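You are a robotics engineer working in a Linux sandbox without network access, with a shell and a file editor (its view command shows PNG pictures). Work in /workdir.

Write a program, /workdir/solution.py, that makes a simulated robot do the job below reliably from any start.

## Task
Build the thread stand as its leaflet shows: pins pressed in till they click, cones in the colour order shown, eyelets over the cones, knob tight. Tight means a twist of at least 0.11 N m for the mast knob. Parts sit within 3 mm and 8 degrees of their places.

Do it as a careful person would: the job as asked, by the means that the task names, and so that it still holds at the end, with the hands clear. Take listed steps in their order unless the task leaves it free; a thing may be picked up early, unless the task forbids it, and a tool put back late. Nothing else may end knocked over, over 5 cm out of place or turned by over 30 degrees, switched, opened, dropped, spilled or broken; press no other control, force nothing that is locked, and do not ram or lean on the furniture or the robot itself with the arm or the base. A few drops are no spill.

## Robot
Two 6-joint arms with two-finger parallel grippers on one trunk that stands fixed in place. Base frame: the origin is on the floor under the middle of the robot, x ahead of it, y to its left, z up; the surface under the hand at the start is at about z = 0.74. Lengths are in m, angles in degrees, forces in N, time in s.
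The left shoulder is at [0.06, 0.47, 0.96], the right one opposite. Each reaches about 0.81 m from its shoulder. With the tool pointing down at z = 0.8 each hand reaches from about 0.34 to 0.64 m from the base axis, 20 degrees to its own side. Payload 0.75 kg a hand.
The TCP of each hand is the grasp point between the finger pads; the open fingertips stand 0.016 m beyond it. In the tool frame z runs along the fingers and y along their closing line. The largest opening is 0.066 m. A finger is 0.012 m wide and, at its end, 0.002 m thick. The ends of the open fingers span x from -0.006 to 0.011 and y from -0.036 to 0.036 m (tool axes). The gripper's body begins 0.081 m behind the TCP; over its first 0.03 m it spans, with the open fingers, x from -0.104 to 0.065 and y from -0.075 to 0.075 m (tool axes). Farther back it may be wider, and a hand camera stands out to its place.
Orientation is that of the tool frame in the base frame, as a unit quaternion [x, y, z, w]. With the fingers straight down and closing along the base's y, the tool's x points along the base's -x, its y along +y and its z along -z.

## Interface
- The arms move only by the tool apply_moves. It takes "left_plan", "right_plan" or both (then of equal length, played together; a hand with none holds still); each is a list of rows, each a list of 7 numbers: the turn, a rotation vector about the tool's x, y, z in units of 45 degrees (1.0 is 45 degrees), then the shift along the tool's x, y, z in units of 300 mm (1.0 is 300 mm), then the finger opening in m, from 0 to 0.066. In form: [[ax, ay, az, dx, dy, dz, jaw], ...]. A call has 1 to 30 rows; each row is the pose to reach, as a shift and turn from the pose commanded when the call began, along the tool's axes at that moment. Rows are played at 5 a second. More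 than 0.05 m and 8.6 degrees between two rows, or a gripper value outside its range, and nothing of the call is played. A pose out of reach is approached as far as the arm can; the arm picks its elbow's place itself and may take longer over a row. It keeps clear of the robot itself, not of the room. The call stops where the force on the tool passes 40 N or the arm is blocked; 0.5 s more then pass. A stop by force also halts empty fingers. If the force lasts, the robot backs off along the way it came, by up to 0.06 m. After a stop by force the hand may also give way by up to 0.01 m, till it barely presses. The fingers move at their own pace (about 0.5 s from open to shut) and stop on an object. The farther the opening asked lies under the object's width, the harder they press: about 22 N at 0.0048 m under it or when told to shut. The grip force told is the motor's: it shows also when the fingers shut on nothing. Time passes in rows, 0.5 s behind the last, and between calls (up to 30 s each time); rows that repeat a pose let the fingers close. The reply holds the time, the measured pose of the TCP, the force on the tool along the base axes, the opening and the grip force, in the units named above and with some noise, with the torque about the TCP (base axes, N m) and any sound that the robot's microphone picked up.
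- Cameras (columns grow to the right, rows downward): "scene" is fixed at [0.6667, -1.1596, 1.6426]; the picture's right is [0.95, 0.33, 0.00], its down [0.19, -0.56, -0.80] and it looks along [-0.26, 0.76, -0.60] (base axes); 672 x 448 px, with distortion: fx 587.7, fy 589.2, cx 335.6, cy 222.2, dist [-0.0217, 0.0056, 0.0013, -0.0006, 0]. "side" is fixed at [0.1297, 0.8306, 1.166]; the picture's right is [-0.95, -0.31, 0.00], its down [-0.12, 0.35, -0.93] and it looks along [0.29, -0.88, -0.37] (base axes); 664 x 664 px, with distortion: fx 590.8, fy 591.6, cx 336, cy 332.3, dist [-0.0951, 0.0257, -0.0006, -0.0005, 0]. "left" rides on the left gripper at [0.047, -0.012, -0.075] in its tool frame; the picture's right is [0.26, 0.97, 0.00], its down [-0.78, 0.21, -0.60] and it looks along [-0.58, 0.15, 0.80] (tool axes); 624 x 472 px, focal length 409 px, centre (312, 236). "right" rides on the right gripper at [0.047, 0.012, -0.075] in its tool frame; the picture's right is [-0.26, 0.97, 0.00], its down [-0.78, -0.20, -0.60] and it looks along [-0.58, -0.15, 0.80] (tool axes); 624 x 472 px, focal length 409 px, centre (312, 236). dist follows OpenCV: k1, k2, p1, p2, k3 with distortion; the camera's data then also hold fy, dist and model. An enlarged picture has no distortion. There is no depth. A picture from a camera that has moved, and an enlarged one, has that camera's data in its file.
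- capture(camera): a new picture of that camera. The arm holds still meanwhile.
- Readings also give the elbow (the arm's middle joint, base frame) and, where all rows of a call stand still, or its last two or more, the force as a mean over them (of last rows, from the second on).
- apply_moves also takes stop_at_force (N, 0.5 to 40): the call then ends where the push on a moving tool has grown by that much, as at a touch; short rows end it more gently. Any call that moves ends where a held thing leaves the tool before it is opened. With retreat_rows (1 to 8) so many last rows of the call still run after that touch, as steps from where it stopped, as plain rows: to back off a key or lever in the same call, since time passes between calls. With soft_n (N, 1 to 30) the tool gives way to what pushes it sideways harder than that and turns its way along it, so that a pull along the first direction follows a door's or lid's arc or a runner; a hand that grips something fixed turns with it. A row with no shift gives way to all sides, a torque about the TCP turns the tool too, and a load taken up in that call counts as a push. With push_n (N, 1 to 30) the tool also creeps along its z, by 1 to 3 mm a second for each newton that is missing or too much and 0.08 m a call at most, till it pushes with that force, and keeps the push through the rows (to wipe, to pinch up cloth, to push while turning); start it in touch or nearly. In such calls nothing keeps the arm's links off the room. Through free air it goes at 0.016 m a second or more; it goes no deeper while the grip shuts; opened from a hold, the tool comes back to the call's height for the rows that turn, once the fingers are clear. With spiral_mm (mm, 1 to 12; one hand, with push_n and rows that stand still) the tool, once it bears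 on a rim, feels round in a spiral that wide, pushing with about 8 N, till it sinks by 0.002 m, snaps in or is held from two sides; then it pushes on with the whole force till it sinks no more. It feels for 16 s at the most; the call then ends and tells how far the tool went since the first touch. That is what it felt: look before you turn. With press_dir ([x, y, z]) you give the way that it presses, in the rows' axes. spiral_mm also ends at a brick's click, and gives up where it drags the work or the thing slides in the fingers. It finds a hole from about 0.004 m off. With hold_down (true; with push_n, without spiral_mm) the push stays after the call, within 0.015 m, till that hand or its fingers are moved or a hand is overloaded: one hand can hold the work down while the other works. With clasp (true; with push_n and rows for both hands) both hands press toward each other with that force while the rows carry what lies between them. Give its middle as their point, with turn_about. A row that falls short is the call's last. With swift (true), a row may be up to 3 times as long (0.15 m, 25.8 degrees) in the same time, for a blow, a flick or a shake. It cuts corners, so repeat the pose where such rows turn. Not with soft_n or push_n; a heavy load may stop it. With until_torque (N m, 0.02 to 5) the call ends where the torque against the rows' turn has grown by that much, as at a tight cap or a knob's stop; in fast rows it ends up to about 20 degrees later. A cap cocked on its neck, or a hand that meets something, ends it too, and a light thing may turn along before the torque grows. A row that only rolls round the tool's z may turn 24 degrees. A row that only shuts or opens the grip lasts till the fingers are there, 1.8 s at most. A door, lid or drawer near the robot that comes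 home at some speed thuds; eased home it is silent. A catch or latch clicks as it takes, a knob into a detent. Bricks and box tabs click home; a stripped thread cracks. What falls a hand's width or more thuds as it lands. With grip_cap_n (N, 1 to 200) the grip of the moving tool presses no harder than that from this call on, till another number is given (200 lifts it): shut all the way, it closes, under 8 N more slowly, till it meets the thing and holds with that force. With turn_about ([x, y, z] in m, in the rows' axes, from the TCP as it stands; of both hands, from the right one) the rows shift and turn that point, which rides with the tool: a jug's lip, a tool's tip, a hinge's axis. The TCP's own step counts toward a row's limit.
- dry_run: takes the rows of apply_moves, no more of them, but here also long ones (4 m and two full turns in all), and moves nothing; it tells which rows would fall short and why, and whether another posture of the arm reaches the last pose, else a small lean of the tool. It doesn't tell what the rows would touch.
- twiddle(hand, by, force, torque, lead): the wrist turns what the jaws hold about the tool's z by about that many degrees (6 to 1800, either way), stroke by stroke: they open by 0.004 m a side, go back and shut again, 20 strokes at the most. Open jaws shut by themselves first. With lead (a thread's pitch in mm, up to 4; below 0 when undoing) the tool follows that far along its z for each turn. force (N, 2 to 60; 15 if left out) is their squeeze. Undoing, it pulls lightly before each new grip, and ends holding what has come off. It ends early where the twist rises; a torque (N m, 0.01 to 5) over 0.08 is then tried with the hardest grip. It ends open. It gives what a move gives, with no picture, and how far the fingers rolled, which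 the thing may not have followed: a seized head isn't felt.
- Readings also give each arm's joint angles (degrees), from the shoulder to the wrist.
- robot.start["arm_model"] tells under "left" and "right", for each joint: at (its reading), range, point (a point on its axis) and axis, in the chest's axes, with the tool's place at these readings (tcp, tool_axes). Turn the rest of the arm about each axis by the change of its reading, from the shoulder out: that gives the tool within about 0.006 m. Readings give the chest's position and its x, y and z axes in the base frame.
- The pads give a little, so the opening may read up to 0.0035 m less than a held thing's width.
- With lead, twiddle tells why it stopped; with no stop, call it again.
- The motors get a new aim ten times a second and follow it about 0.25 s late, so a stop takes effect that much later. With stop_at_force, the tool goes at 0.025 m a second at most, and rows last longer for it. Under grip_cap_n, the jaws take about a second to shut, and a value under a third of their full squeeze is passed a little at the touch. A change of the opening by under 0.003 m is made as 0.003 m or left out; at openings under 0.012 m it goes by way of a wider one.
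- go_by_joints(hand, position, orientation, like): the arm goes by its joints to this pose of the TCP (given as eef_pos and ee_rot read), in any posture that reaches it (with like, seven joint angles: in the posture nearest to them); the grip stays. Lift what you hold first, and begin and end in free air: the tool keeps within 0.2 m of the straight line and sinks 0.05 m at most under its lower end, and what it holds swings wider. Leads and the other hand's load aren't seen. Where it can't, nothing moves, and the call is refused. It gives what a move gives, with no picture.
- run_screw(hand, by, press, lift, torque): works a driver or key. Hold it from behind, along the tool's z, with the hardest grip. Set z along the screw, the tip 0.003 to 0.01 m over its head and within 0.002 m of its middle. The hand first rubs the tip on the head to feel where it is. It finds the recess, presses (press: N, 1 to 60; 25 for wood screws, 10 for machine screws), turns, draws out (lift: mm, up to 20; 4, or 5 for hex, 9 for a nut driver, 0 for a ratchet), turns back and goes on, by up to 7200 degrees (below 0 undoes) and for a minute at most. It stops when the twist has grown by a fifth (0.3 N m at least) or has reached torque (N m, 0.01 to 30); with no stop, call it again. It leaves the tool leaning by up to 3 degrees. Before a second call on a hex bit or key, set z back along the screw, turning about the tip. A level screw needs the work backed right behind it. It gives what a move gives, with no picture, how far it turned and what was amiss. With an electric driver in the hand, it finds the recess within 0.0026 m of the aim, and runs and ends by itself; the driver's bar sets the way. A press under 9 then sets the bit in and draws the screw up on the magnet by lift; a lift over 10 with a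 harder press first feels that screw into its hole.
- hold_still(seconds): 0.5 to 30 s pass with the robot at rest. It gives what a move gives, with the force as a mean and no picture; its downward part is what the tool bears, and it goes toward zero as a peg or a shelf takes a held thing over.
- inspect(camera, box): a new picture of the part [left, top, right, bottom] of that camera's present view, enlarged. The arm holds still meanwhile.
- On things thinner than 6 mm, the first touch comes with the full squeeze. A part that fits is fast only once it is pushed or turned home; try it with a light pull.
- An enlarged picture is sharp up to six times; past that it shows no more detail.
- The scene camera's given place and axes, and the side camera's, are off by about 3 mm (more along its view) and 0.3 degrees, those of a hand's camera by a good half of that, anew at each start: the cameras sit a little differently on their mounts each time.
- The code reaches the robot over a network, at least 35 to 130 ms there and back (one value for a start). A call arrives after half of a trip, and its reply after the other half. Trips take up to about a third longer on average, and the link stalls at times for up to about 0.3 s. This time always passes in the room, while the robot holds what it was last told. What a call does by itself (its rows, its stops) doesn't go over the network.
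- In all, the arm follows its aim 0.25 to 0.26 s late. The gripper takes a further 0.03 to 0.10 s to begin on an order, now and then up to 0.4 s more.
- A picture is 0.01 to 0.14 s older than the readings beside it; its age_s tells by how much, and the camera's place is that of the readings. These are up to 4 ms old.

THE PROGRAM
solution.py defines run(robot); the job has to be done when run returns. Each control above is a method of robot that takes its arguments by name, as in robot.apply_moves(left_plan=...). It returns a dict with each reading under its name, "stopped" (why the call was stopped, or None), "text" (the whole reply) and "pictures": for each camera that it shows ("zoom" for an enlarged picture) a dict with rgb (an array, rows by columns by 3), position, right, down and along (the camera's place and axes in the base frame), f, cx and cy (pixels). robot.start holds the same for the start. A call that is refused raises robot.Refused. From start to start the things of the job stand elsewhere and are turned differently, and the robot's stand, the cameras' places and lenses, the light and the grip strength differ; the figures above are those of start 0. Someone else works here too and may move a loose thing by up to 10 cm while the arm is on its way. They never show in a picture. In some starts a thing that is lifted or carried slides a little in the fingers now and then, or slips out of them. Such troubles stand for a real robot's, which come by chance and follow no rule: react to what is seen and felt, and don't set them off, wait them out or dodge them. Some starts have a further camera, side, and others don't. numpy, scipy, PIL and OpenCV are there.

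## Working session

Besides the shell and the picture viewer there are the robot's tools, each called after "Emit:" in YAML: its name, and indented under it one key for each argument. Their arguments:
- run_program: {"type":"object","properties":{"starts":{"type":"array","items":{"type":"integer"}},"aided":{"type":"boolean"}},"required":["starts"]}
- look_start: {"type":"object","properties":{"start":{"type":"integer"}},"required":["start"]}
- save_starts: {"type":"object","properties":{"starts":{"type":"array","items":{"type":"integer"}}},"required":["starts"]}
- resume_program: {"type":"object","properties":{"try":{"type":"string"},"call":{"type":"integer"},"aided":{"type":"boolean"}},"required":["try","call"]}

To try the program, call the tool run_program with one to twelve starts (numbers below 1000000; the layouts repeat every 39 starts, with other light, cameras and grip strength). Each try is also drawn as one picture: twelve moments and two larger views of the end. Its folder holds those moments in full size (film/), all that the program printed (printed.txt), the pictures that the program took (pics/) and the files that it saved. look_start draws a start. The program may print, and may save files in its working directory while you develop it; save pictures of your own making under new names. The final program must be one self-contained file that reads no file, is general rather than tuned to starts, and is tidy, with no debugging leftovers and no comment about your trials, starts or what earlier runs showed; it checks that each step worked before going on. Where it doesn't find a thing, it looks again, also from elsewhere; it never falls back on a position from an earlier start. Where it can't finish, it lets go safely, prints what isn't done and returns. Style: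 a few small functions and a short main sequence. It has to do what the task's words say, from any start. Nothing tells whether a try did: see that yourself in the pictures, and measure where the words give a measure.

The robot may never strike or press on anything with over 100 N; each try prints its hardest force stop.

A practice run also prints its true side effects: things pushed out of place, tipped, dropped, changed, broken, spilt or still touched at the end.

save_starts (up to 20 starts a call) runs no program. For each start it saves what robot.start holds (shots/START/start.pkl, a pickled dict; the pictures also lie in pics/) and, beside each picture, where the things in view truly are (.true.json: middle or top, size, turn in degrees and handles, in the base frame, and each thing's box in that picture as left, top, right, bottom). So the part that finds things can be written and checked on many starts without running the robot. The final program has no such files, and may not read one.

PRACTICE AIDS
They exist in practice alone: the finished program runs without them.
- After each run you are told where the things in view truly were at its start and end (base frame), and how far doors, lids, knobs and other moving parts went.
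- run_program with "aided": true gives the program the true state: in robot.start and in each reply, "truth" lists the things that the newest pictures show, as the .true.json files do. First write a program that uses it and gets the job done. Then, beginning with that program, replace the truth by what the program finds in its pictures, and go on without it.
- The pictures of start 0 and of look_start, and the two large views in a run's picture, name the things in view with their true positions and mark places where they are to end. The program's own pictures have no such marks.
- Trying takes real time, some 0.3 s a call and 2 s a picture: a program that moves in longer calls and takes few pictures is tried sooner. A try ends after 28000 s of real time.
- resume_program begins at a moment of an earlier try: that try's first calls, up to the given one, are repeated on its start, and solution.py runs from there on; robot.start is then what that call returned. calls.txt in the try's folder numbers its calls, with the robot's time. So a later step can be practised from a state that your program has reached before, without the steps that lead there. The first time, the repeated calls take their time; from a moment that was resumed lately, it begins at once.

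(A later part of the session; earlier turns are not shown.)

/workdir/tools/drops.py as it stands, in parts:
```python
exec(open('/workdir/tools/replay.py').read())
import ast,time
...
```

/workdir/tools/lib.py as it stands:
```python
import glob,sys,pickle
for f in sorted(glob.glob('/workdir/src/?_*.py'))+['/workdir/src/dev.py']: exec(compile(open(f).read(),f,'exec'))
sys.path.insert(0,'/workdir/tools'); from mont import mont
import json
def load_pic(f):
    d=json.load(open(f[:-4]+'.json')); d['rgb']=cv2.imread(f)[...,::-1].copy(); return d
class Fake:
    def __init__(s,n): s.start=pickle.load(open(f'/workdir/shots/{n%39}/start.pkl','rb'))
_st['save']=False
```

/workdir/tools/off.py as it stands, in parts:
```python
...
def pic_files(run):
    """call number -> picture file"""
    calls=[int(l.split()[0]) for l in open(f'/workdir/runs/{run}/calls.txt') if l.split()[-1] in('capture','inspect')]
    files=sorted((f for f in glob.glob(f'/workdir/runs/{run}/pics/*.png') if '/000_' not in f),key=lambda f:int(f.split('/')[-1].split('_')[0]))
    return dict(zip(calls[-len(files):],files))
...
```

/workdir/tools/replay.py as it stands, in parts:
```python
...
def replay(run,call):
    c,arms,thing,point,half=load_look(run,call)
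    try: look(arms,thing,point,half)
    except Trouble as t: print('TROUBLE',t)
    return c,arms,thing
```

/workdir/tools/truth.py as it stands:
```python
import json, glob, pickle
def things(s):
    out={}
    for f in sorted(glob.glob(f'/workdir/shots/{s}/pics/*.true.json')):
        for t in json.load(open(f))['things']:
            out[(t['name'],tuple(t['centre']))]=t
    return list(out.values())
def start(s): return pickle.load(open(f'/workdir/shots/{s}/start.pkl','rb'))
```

```bash
cd /workdir; awk '/^STEP 2[0-9] knob|^STEP tighten/{on=1} on' runs/055_start89/log.txt | grep -E "STEP|PLAN|wound|Stopped|lower|where" | sed -E 's/ +/ /g; s/ sd \[[^]]*\]//' | cut -c1-230
```

```text
STEP 21 knob cpu 397 wall 3062
PLAN knob at [377. 168. 740.] left cost 0.5 tilt 41 off 0 goal [ 0. 0. 218.]
1569.2 l lower 2.3 p [374.4 164.1 763.7] err [0.7 0.6 2.3] [-0.1 0. 0.1] F [-2.7 4.5 2.5] M [0.1, -0.02, -0.06] gap 0.0403 0.0 
1570.0 l lower 0.8 p [375.2 163.2 762.2] err [ 1.5 -0.3 0.8] [ 0.1 -0. 0.1] F [-1.8 5.2 2.3] M [-0.05, 0.03, -0.1] gap 0.0403 0.1 
 where knob [-3.8 12.2 20.5] lean [ 0.4 -1.6] yaw -36.8 own [-0.3 0.8 -1.2 -0.7 1.4 0.6]
1590.9 l lower -1.1 p [544.8 25.6 982.2] err [-0.3 -0.3 -1.1] [ 0. -0.3 -0.4] F [ 1.6 -2.1 2.7] M [0.07, -0.01, 0.04] gap 0.023 13.6 
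 where knob [-1.3 -0.9 -0.6] lean [-0.3 0.4] yaw -37.5 own [ 0.8 0.3 -1.3 -0.2 1.2 0.4]
 where knob [-3.2 -3.1 -5.6] lean [-0.7 -0.1] yaw 0.7 own [-3.2 -3.1 -5.6 0.1 -0.7 0.7]
STEP tighten cpu 405 wall 3160
1628.7 l wound {} h 0.9 skew 3.5 p [555.4 30.2 978.6] err [4. 4.9 3.9] [-0.1 -0.2 0.2] F [-11.6 9.6 0.8] M [0.04, -0.05, 0.16] gap 0.0225 10.3 
1653.1 l wound {} h 19.5 skew 3.4 p [563.3 35.1 995.8] err [0.6 2. 4.5] [-0.3 -0.5 -0.1] F [-9.3 5.3 -0.7] M [0.01, -0.02, 0.06] gap 0.0 9.6 
1675.8 l wound {} h 33.1 skew 3.2 p [ 570.2 40.2 1009.5] err [-0.3 0.9 1.3] [-0. -0.3 0.1] F [-7.5 4.2 -1.4] M [0.08, -0.04, 0.03] gap 0.0 13.8 
1696.2 l wound {} h 47.3 skew 3.3 p [ 567.8 42.7 1023.2] err [-1.1 -0. 1.9] [-0.2 -0.4 0.1] F [-8.6 3.9 -2.1] M [0.02, -0.02, 0.03] gap 0.0 0.0 
1717.9 l wound {} h 60.2 skew 5.0 p [ 558.8 46.3 1035. ] err [-0.5 0.9 0.2] [-0.2 -0.2 0.3] F [-10.8 4.5 -2.6] M [0.03, -0.01, 0.09] gap 0.0 14.4 
1738.4 l wound {} h 74.2 skew 5.3 p [ 564.8 48.3 1050.8] err [-0.2 -0.2 1.8] [-0. -0.1 0.2] F [-11.8 5.1 -2.4] M [-0.01, -0.05, 0.12] gap 0.0 0.0 
1758.9 l wound {} h 88.0 skew 6.3 p [ 550.8 50. 1062.6] err [-0.6 0.5 0.5] [ 0. -0.2 0.1] F [-10.4 4.6 -2.2] M [-0.01, -0.07, 0.05] gap 0.0 0.1 
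1780.5 l wound {} h 94.6 skew 6.3 p [ 548.6 52.7 1071.5] err [0.2 0.6 1.2] [-0.1 -0. -0.1] F [-10.8 3.9 -3.8] M [0.03, -0.03, 0.06] gap 0.0 14.5 
1801.8 l wound {} h 102.0 skew 6.4 p [ 535.6 54.7 1078.8] err [-0.3 0.1 1.2] [-0.2 -0.2 -0.1] F [-8.8 5.1 -2.8] M [0.05, -0.05, 0.05] gap 0.0 12.6 
1821.2 l wound {} h 103.4 skew 6.2 p [ 540.8 53.5 1078.8] err [0.1 0.7 0.8] [-0.3 -0.3 -0. ] F [-9.4 5.7 -2.5] M [0.03, -0.01, 0.05] gap 0.0 13.9 
1841.4 l wound {} h 105.1 skew 6.7 p [ 540.3 50.4 1080.8] err [-0.7 -0.1 0. ] [-0.2 -0.4 0.1] F [-10.3 4.9 -3.4] M [0.02, -0.04, 0.1] gap 0.0 14.0 
1861.6 l wound {} h 105.3 skew 7.5 p [ 542. 48.5 1079.3] err [-0.6 0.9 -1.6] [-0.1 -0.2 -0. ] F [-10.2 5.2 -2.2] M [0.01, -0.02, 0.09] gap 0.0 0.0 
1882.5 l wound {} h 104.9 skew 7.8 p [ 542.7 46.8 1079.7] err [ 0. 0.5 -1.2] [-0.1 -0.3 -0.2] F [-9.1 5. -2.5] M [0.02, -0.02, 0.1] gap 0.0 14.2 
1906.0 l wound {} h 105.2 skew 8.0 p [ 542. 45.6 1081.1] err [-0.6 0.7 -0.2] [ 0.1 -0.1 0. ] F [-9.9 4.6 -2.6] M [0.05, 0.02, 0.08] gap 0.0 13.7 
1928.0 l wound {} h 105.5 skew 7.6 p [ 548. 49.2 1082.9] err [-0.4 0.8 1.3] [-0.2 -0.2 0.1] F [-10.1 5.3 -3.3] M [0.03, -0.06, 0.08] gap 0.0 14.2 
1952.5 l wound {} h 105.7 skew 6.7 p [ 553.3 52. 1083.9] err [0.8 0.6 1.4] [-0.2 -0.4 0. ] F [-10.6 6.1 -2.7] M [0.01, -0.02, 0.07] gap 0.0 8.0 
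1972.1 l wound {} h 105.4 skew 5.9 p [ 556.3 52.4 1082.2] err [ 0.3 -1.2 1.1] [-0. -0.4 0.1] F [-10.5 5.4 -3.6] M [0.04, -0.01, 0.09] gap 0.0 0.1 
1994.0 l wound {} h 105.6 skew 5.3 p [ 559.4 54.7 1084. ] err [ 0.2 -0.4 0.9] [-0.2 0.1 -0.1] F [-10.5 4.5 -3.3] M [0.02, -0.02, 0.03] gap 0.0 13.8 
2014.2 l wound {} h 105.7 skew 5.1 p [ 560.5 59.1 1081.7] err [-0.3 1.1 1.1] [-0.3 -0.2 0.4] F [-10.6 5.6 -3.4] M [0.03, -0.01, 0.09] gap 0.0 14.3 
2034.3 l wound {} h 106.1 skew 4.9 p [ 561.4 60.4 1079.8] err [0.1 0.4 0. ] [-0.1 0. -0. ] F [-10.6 4.4 -3.4] M [0.06, -0.04, 0.08] gap 0.0 0.1 
2053.6 l wound {} h 106.5 skew 5.2 p [ 562.6 64.8 1081.8] err [0.6 1. 0.9] [-0.5 -0.2 0.4] F [-11.2 5. -4.4] M [0.0, -0.02, 0.1] gap 0.0 14.2 
2073.9 l wound {} h 106.9 skew 4.9 p [ 561.9 66.4 1079.7] err [-0.4 0.2 -1.2] [-0.3 -0.4 0.3] F [-11.2 4.8 -4.3] M [-0.02, 0.02, 0.07] gap 0.0 15.1 
2094.8 l wound {} h 106.0 skew 5.1 p [ 564.6 68.8 1080.9] err [0.8 1.1 0.2] [-0.3 0. -0. ] F [-8.8 4.8 -2.8] M [0.07, -0.07, 0.09] gap 0.0 14.3 
2119.7 l wound {'until_torque': 0.1} h 106.9 skew 5.8 p [ 561.6 73.3 1083.6] err [-1.3 1.6 1.7] [-0. -0.1 0. ] F [-10.9 4.9 -3.6] M [0.02, -0.02, 0.1] gap 0.0 18.9 
2143.2 l wound {'until_torque': 0.1} h 106.8 skew 5.7 p [ 563. 75.3 1081.8] err [-0.1 0.8 0.6] [ 0.2 -0.1 0.2] F [-10.7 4. -3.8] M [0.07, -0.06, 0.07] gap 0.0 19.2 
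2168.4 l wound {'until_torque': 0.1} h 106.8 skew 5.7 p [ 561.5 78. 1082.7] err [-1.2 0.9 1.1] [-0. -0.2 0.4] F [-10.6 4.4 -3.3] M [0.02, -0.05, 0.07] gap 0.0 18.9 
2193.5 l wound {'until_torque': 0.1} h 107.2 skew 5.8 p [ 563.2 80.3 1083.5] err [0.6 1. 2.5] [ 0.2 -0.3 -0.1] F [-9.5 3.6 -2.8] M [0.07, -0.05, 0.1] gap 0.0 19.0 
2216.9 l wound {'until_torque': 0.1} h 107.2 skew 6.0 p [ 562.2 82.7 1082.6] err [-0.3 1. 0.6] [ 0.1 -0.2 0.2] F [-10.5 4.6 -3.6] M [0.03, 0.0, 0.11] gap 0.0 18.7 
2239.6 l wound {'until_torque': 0.1} h 107.2 skew 6.1 p [ 561.8 84.7 1083.3] err [-0.5 0.3 2.4] [-0.3 0.1 0. ] F [-10.4 4.2 -3.7] M [0.03, -0.01, 0.09] gap 0.0 18.8 
2263.6 l wound {'until_torque': 0.1} h 107.8 skew 6.3 p [ 561.9 87.2 1084.6] err [0.6 0.7 1.9] [ 0. -0.2 0. ] F [-9.3 5.6 -3.1] M [0.05, -0.03, 0.07] gap 0.0 19.3 
2286.0 l wound {'until_torque': 0.1} h 108.2 skew 6.4 p [ 560.8 87.4 1081.6] err [0. 0.1 0.3] [-0.2 0.1 0.2] F [-8.5 3.1 -2.5] M [0.04, -0.03, 0.11] gap 0.0 19.0 
2308.9 l wound {'until_torque': 0.1} h 108.4 skew 6.4 p [ 559.3 89.3 1083.3] err [-0.2 0.5 0.8] [-0. -0.3 0. ] F [-9.2 3.3 -3.2] M [0.02, 0.01, 0.15] gap 0.0 19.0 
2329.7 l wound {'until_torque': 0.1} h 109.6 skew 5.9 p [ 557.5 90.4 1084.6] err [ 0.2 -0. 0.3] [-0. -0.4 0.2] F [-9.3 4.2 -2.9] M [0.04, -0.01, 0.07] gap 0.0 18.9 
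2349.9 l wound {'until_torque': 0.1} h 109.7 skew 6.0 p [ 555.5 92.6 1084.8] err [-0.2 0.4 0.6] [-0.3 -0.5 0.3] F [-10.1 4.7 -3.2] M [0.02, -0.07, 0.11] gap 0.0 18.7 
2368.7 l wound {'until_torque': 0.1} h 109.9 skew 5.9 p [ 554.2 93.9 1084.4] err [-0.8 0.1 -0.1] [-0.5 0.1 0. ] F [-9.6 4.1 -2.7] M [-0.01, 0.01, 0.07] gap 0.0 18.7 
2389.1 l wound {'until_torque': 0.1} h 109.9 skew 5.9 p [ 553.3 95.2 1082.8] err [-0.3 0.3 -0.7] [-0.1 -0.2 -0.2] F [-9.5 4.2 -3.1] M [0.01, 0.06, 0.05] gap 0.0 18.6 
2407.8 l wound {'until_torque': 0.1} h 109.7 skew 5.9 p [ 552.1 96.3 1082.4] err [-1.1 -0.4 -1.8] [-0.3 0.2 0.1] F [-9.1 3.8 -3.3] M [-0.03, -0.01, 0.05] gap 0.0 18.4 
2431.5 l wound {'until_torque': 0.1} h 109.0 skew 6.0 p [ 552.2 98.2 1084.4] err [-0.9 0.2 -0.1] [-0.1 -0.1 -0.1] F [-9. 3.5 -3.3] M [0.03, 0.0, 0.07] gap 0.0 18.9 
2450.8 l wound {'until_torque': 0.1} h 109.1 skew 6.0 p [ 552.9 99.2 1082.6] err [-0.7 0. -0.8] [-0.3 0.2 -0.1] F [-8.9 3.1 -2.1] M [0.02, -0.02, 0.09] gap 0.0 18.6 
2472.5 l wound {'until_torque': 0.1} h 108.7 skew 5.9 p [ 554.4 99.9 1082.5] err [-0.4 -0.2 -0.2] [-0. -0.3 0.4] F [-9.8 3.8 -3. ] M [0.03, -0.04, 0.07] gap 0.0 18.9 
2491.3 l wound {'until_torque': 0.1} h 108.8 skew 5.9 p [ 554.3 101.1 1082.9] err [-0.9 0. -0.2] [-0.4 -0.2 0.3] F [-8.9 3.7 -3.1] M [0.04, 0.02, 0.09] gap 0.0 18.7 
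2510.4 l wound {'until_torque': 0.1} h 108.7 skew 6.0 p [ 554.3 101.9 1082.5] err [-0.7 -0.2 -0.1] [-0.4 -0.1 -0.1] F [-9.6 4.1 -1.9] M [0.07, -0.04, 0.06] gap 0.0 18.4 
2528.8 l wound {'until_torque': 0.1} h 108.8 skew 6.0 p [ 554.5 101.8 1082.7] err [-0.6 -0.5 -0.1] [-0.6 0.1 -0. ] F [-10.1 3.8 -3.5] M [0.03, -0.01, 0.05] gap 0.0 18.5 
2549.2 l wound {'until_torque': 0.1} h 108.8 skew 6.0 p [ 554.3 102.1 1082.8] err [-1.5 -0.5 0.1] [-0. -0.4 0.1] F [-9.3 3.2 -2.6] M [0.05, -0.01, 0.1] gap 0.0 18.7 
2568.8 l wound {'until_torque': 0.1} h 109.6 skew 6.1 p [ 553.1 102.6 1084.4] err [-0.8 -0.1 0.2] [-0.2 -0.2 -0.1] F [-5.5 2.2 -1.1] M [0.1, 0.04, -0.01] gap 0.0 19.0 
2587.3 l wound {'until_torque': 0.1} h 109.1 skew 6.0 p [ 553.5 104.2 1081.9] err [-0.3 0.6 -1.8] [-0.2 0.2 -0. ] F [-10. 3.3 -3.1] M [0.0, -0.03, 0.07] gap 0.0 18.9 
2611.5 l wound {'until_torque': 0.1} h 108.7 skew 6.0 p [ 555. 106.2 1082.2] err [-0.1 0.9 -0.2] [ 0. -0.2 -0.1] F [-9.1 3.7 -2.6] M [0.02, -0.01, 0.08] gap 0.0 19.2 
2630.9 l wound {'until_torque': 0.1} h 109.1 skew 6.1 p [ 553.7 106.1 1081.4] err [-1. 0.1 -1.5] [-0. -0.3 -0.2] F [-9.4 3.1 -1.1] M [0.02, -0.02, 0.06] gap 0.0 18.8 
Stopped: the knob does not get tight. Not done: tightening the knob
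```

```bash
cd /workdir; cat tools/replay.py; sed -n 1,80p tools/off.py; ls runs/055_start82/pics | tail -24; tail -22 runs/055_start82/calls.txt | cut -c1-150; grep -n "LOOK.*knob" runs/055_start89/log.txt | head -8
```

```text
exec(open('/workdir/tools/off.py').read())
class Replay(Fake):
    def __init__(s,run,call): Fake.__init__(s,int(run.split('start')[1])); s.files,s.n=pic_files(run),call
    def next(s,k): s.n+=1; return {'pictures':{k:load_pic(s.files[s.n])}}
    def capture(s,camera): return s.next(camera)
    def inspect(s,camera,box): return s.next('zoom')
def load_look(run,call):
    u=_U(open(f'/workdir/runs/{run}/looks/{call}','rb')); u.robot=Replay(run,call); r=u.load(); r[0].__dict__.setdefault('caution',np.zeros(6)); return r
def looks_of(run,name):
    return [int(l.split()[1]) for l in open(f'/workdir/runs/{run}/log.txt') if l.startswith('   LOOK') and name in l]
def replay(run,call):
    c,arms,thing,point,half=load_look(run,call)
    try: look(arms,thing,point,half)
    except Trouble as t: print('TROUBLE',t)
    return c,arms,thing
exec(open('/workdir/tools/lib.py').read())
from truth import things as true_things
def offline(run):
    n=int(run.split('start')[-1]); c=Cell(Fake(n)); side={a.side:a for a in c.arms}; c.views=[]
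    for f in sorted(glob.glob(f'/workdir/runs/{run}/pics/*.png')):
        h=f.split('_')[-1][:-4]
        if h in side and '/000_' not in f and len(c.views)<18: c.views.append(View(side[h],load_pic(f)))
    for v in c.views: v.other_hand=(np.zeros((1,3)),np.zeros(1))
    c.more=c.views[18:]; c.views=c.views[:18]
    for a in c.arms: calibrate(a,[v for v in c.views if v.arm is a])
    [v.mask_fingers() for v in c.more]
    c.truth=true_things(n%39); return c
RUNS=[f'016_start{n}' for n in (0,1,3,5,11,12,20,22,23,37)]
zone=lambda p:(p[:,0]>.15)&(p[:,0]<.82)&(abs(p[:,1])<.66)
def paint_of(views,t):
    pts=probes(t.shape,np.eye(4),np.random.default_rng(0)); out=[]
    for v in views:
        uv=v.pixels(carry(inv(v.camera())@t.pose(),pts)); ok=v.sample(v.clear,uv)>0
        if ok[:24].sum()>12 and ok[24:45].sum()>12:
            f=v.tones(uv); out.append(np.median(f[:24][ok[:24]],0)-np.median(f[24:45][ok[24:45]],0))
    return np.array(out)
def restore(run):
    c=offline(run); o,c.belief.x,c.belief.cov=pickle.load(open(f'/tmp/{run}.c','rb'))
    for t,(p,k) in zip(c.things,o): t.origin,t.parent=p,(None if k is None else c.things[k])
    c.rest.shape=SURROUNDINGS; c.rest.suppose(c.base.pose(),0)
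    return c
def overlay(v,things):
    im=v.rgb[...,::-1].copy()
    for t in things:
        for p in v.edges(t,inv(v.camera())@t.pose())[1]: cv2.circle(im,(int(p[0]*16),int(p[1]*16)),10,(0,255,255),-1,cv2.LINE_AA,4)
    return im
def errors(c):
    A,B,N=[],[],[]
    for t in c.truth:
        if t['name'] in('mast','spool pin'): continue
        p=min(((k.point((-28.9,0,0)) if k is c.bar else k.point())[:2] for k in c.things if t['name'].split()[-1]==k.name.split()[-1]),key=lambda p:norm(p-t['centre'][:2])); A.append(p); B.append(t['centre'][:2]); N.append(t['name'].split()[-1][:3])
    A,B=np.array(A)@[1,1j],np.array(B)@[1,1j]; ok=abs(A-B)<.05; a,b=A-A[ok].mean(),B-B[ok].mean(); r=(b*a.conj())[ok].sum(); r/=abs(r)
    return ' '.join(f'{n}{e:.1f}' for n,e in zip(N,abs(a*r-b)/MM))+f' | turn {np.angle(r)/DEG:.2f}'
RUNS17=[f'017_start{n}' for n in (2,3,4,6,7,8,9,23)]
def store(c,run): pickle.dump(([(t.origin,t.parent and c.things.index(t.parent)) for t in c.things],c.belief.x,c.belief.cov),open(f'/tmp/{run}.c','wb'))
exec(open('/workdir/exp/common.py').read())
def state(path): return load_state(Fake(int(path.split('/')[0].split('start')[1])),path,take=False)
def pic_files(run):
    """call number -> picture file"""
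    calls=[int(l.split()[0]) for l in open(f'/workdir/runs/{run}/calls.txt') if l.split()[-1] in('capture','inspect')]
    files=sorted((f for f in glob.glob(f'/workdir/runs/{run}/pics/*.png') if '/000_' not in f),key=lambda f:int(f.split('/')[-1].split('_')[0]))
    return dict(zip(calls[-len(files):],files))
def showcal(c,tag=''):
    b=c.belief; f=lambda v,u:' '.join(f'{x:5.2f}' for x in v/u); U=np.repeat([MM,DEG],3)
    for a in c.arms: print(f'{tag:10}',a.side[0],'off',f(b.x[a.offset_slots],DEG),'| flex',f(b.x[a.flex_slots][1:],DEG),'| mount',f(b.x[a.mount_slots],U),'| root',f(b.x[a.root_slots][1:5],U[1:5]),flush=True)
961_zoom.json
961_zoom.png
962_zoom.json
962_zoom.png
968_right.json
968_right.png
969_left.json
969_left.png
970_zoom.json
970_zoom.png
971_zoom.json
971_zoom.png
975_right.json
975_right.png
976_left.json
976_left.png
977_zoom.json
977_zoom.png
978_zoom.json
978_zoom.png
982_left.json
982_left.png
983_zoom.json
983_zoom.png
905 1520.7 s apply_moves
906 1522.5 s apply_moves
907 1524.3 s apply_moves
908 1525.5 s apply_moves
909 1525.8 s capture
910 1525.9 s capture
911 1526.0 s inspect
912 1526.1 s inspect
913 1530.4 s apply_moves
914 1531.8 s apply_moves
915 1532.0 s capture
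916 1532.1 s capture
917 1532.2 s inspect
918 1532.3 s inspect
919 1539.2 s apply_moves
920 1542.5 s apply_moves
921 1546.5 s apply_moves
922 1546.6 s capture
923 1546.7 s inspect
924 1549.4 s apply_moves
925 1553.1 s apply_moves
926 1553.9 s apply_moves
3738:   LOOK 904 knob
3768:   LOOK 913 knob
3808:   LOOK 920 knob
3827:   LOOK 926 knob
3848:   LOOK 933 knob
3863:   LOOK 937 knob
3878:   LOOK 945 knob
3904:   LOOK 954 knob
```

View /workdir/runs/055_start82/film.png

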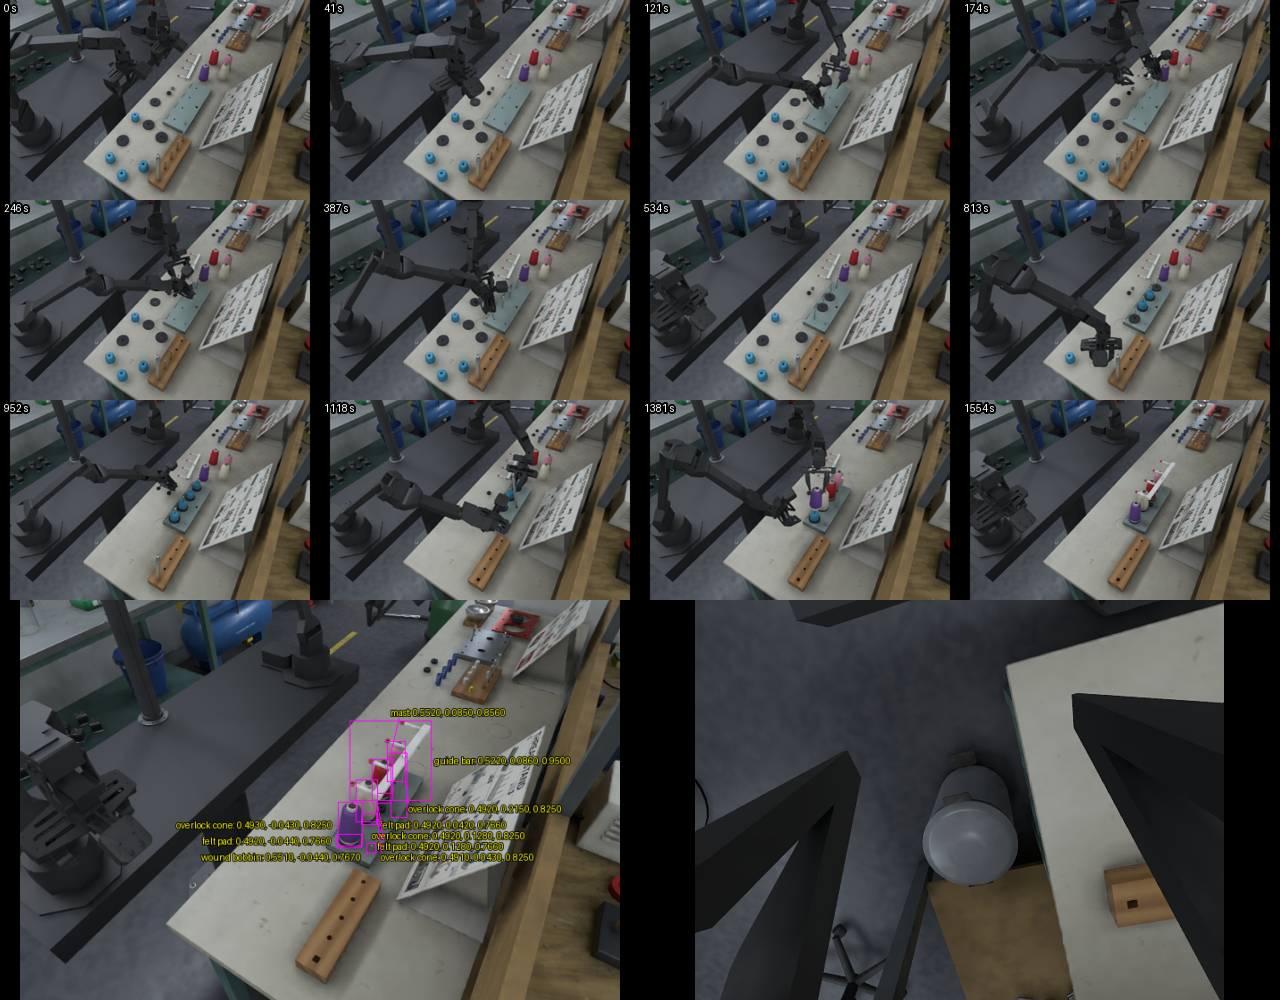

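```bash
cd /workdir; cat > /tmp/v.py <<'EOF'
exec(open('/workdir/tools/replay.py').read())
import sys
run=sys.argv[1]; calls=[int(a) for a in sys.argv[2:]]
f=pic_files(run); ims=[]
for c in calls:
    im=cv2.imread(f[c]); im=cv2.convertScaleAbs((im/255.)**.7*255); cv2.putText(im,f'{c} {f[c].split("_")[-1]}',(4,25),0,.8,(0,255,255),2); ims.append(cv2.resize(im,(468,354)))
while len(ims)%4: ims.append(0*ims[0])
cv2.imwrite('/workdir/view/a.png',np.vstack([np.hstack(ims[k:k+4]) for k in range(0,len(ims),4)]))
EOF
cp /tmp/v.py tools/pv.py; grep -n "LOOK.*knob" runs/055_start82/log.txt; sed -n '895,912p' runs/055_start82/calls.txt; awk '/^STEP 2[0-9] knob/{on=1} on' runs/055_start82/log.txt | grep -E "STEP|PLAN|lower|where|settle|watch|gripped" | sed -E 's/ +/ /g' | cut -c1-190
```

```text
3715:   LOOK 874 knob
3758:   LOOK 884 knob
3801:   LOOK 894 knob
3838:   LOOK 899 knob
3880:   LOOK 908 knob
3917:   LOOK 914 knob
3956:   LOOK 921 knob
895 1508.6 s capture
896 1508.8 s capture
897 1508.9 s inspect
898 1509.0 s inspect
899 1512.9 s apply_moves
900 1513.0 s capture
901 1513.1 s capture
902 1513.2 s inspect
903 1513.4 s inspect
904 1518.8 s apply_moves
905 1520.7 s apply_moves
906 1522.5 s apply_moves
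907 1524.3 s apply_moves
908 1525.5 s apply_moves
909 1525.8 s capture
910 1525.9 s capture
911 1526.0 s inspect
912 1526.1 s inspect
STEP 20 knob cpu 330 wall 3024
PLAN knob at [371. 112. 740.] left cost 0.3 tilt 33 off 0 goal [ 0. 0. 218.]
1477.6 l settle p [371.4 109.4 774.8] err [ 2.8 -0.2 0.3] [-0.2 -0.2 -0. ] F [-3.6 3.9 1.6] M [0.04, 0.04, 0.01] gap 0.0406 0.0 
1479.2 l settle p [368.1 108.8 774.1] err [-0.6 -0.9 -0.4] [-0.1 -0.2 0.1] F [-2.6 5.5 2. ] M [0.06, 0.05, 0.02] gap 0.0406 0.1 
1480.7 l lower 1.7 p [368.7 108.1 763.7] err [ 0. -1.6 1.7] [-0.3 -0.4 0.1] F [-1.4 3.7 2.6] M [0.05, 0.08, -0.02] gap 0.0406 0.0 
1481.5 l lower 0.1 p [368.9 109.2 762.2] err [ 0.2 -0.5 0.1] [-0.1 -0.1 0.1] F [ 1. -0.2 1.9] M [-0.07, -0.06, 0.01] gap 0.0406 0.0 
1483.3 l gripped p [368.3 109.9 761.3] F [ 0.13 -1.42 2.02] M [-0.07, -0.01, 0.06] gap 0.023 13.5 
 watch right merit 1.89 az -86 el 13 dist 0.16
 where knob [-0.7 1.1 20.2] lean [-0.7 1.9] yaw -39.7 sd [0.9 0.59 0.45] own [ 0.5 0.2 -0.8 1.2 -1.4 -0.8]
1500.8 l settle p [513.5 75.6 988.1] err [-3.4 0.5 -4.7] [ 0.5 0.7 -0.2] F [-1.3 0.8 -0.2] M [-0.01, -0.04, -0.07] gap 0.023 13.1 
1502.9 l settle p [519.2 77.2 993. ] err [2.3 2.1 0.2] [-0. 0.2 0. ] F [-3.3 2.6 0. ] M [-0.08, -0.04, -0.04] gap 0.023 13.3 
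1504.7 l settle p [516.8 72.5 994.4] err [-0.1 -2.6 1.7] [-0.2 -0.3 0.1] F [ 0.3 -0.5 2.4] M [0.05, 0.06, -0.07] gap 0.023 12.5 
1506.5 l settle p [517.8 76. 990.2] err [ 0.8 0.9 -2.6] [0.4 0.2 0.2] F [-2.9 3.2 0.1] M [-0.03, -0.05, -0.09] gap 0.023 12.5 
1507.7 l lower 2.5 p [517.7 74.5 987.2] err [ 0.8 -0.6 2.5] [-0.1 0. 0.1] F [ 7.7 -7.2 0.7] M [0.07, 0.03, 0.06] gap 0.023 12.3 
1508.5 l lower 1.1 p [517. 74.1 985.9] err [ 0.1 -1. 1.1] [-0.2 -0.2 -0.4] F [ 8.2 -6.9 1.2] M [0.04, 0.04, 0.06] gap 0.023 13.2 
 where knob [-0.1 -0.8 4.3] lean [ 1.8 -2.3] yaw -40.4 sd [1.15 1. 0.43] own [-0.7 0.3 -2.8 0.7 1.6 -0.5]
 where knob [ 0.6 -1.5 19. ] lean [-1.5 2.2] yaw -39.8 sd [0.58 0.4 0.36] own [-1. 0.4 -2.3 0.9 -1. -0.6]
1518.8 l settle p [517.2 76.7 991.4] err [1.1 1. 0.7] [-0.3 -0.2 -0.2] F [-0.6 0.6 2.5] M [-0.02, -0.05, -0.03] gap 0.023 12.7 
1520.7 l settle p [515.1 75.8 989.3] err [-1. 0. -1.4] [0.1 0.2 0.1] F [ 0.3 -1.2 1.8] M [0.08, 0.07, -0.05] gap 0.023 13.3 
1522.5 l settle p [514.5 73.6 993. ] err [-1.6 -2.1 2.3] [-0.3 -0.1 -0.1] F [ 0.7 -2.1 2.9] M [0.08, 0.03, -0.05] gap 0.023 13.4 
1524.3 l settle p [515.9 74.3 992.1] err [-0.2 -1.5 1.5] [ 0.1 -0.1 -0. ] F [ 0.8 -0.3 2.6] M [0.05, 0.08, -0.01] gap 0.023 13.6 
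1525.5 l lower -2.3 p [515.9 75.3 980.4] err [-0.2 -0.5 -2.3] [0.2 0.4 0. ] F [ 2.4 -1.6 2. ] M [0.01, 0.11, 0.03] gap 0.023 13.0 
 where knob [-0.2 0. -0.8] lean [ 2. -2.2] yaw -39.6 sd [0.93 0.9 0.36] own [-0.8 0.4 -2.4 0.2 1.6 -0.6]
 where knob [ 0.8 2.8 -0.6] lean [-0.6 0.7] yaw -0.1 sd [0.26 1.22 0.42] own [ 0.8 2.8 -0.6 -0.7 -0.7 -0.1]
STEP tighten cpu 350 wall 3140
Stopped: the knob is not where it was thought to be. Not done: tightening the knob
```

```bash
cd /workdir; python tools/pv.py 055_start82 897 898 902 903 909 910 911 912 915 916 917 918
```

```text
(no output)
```

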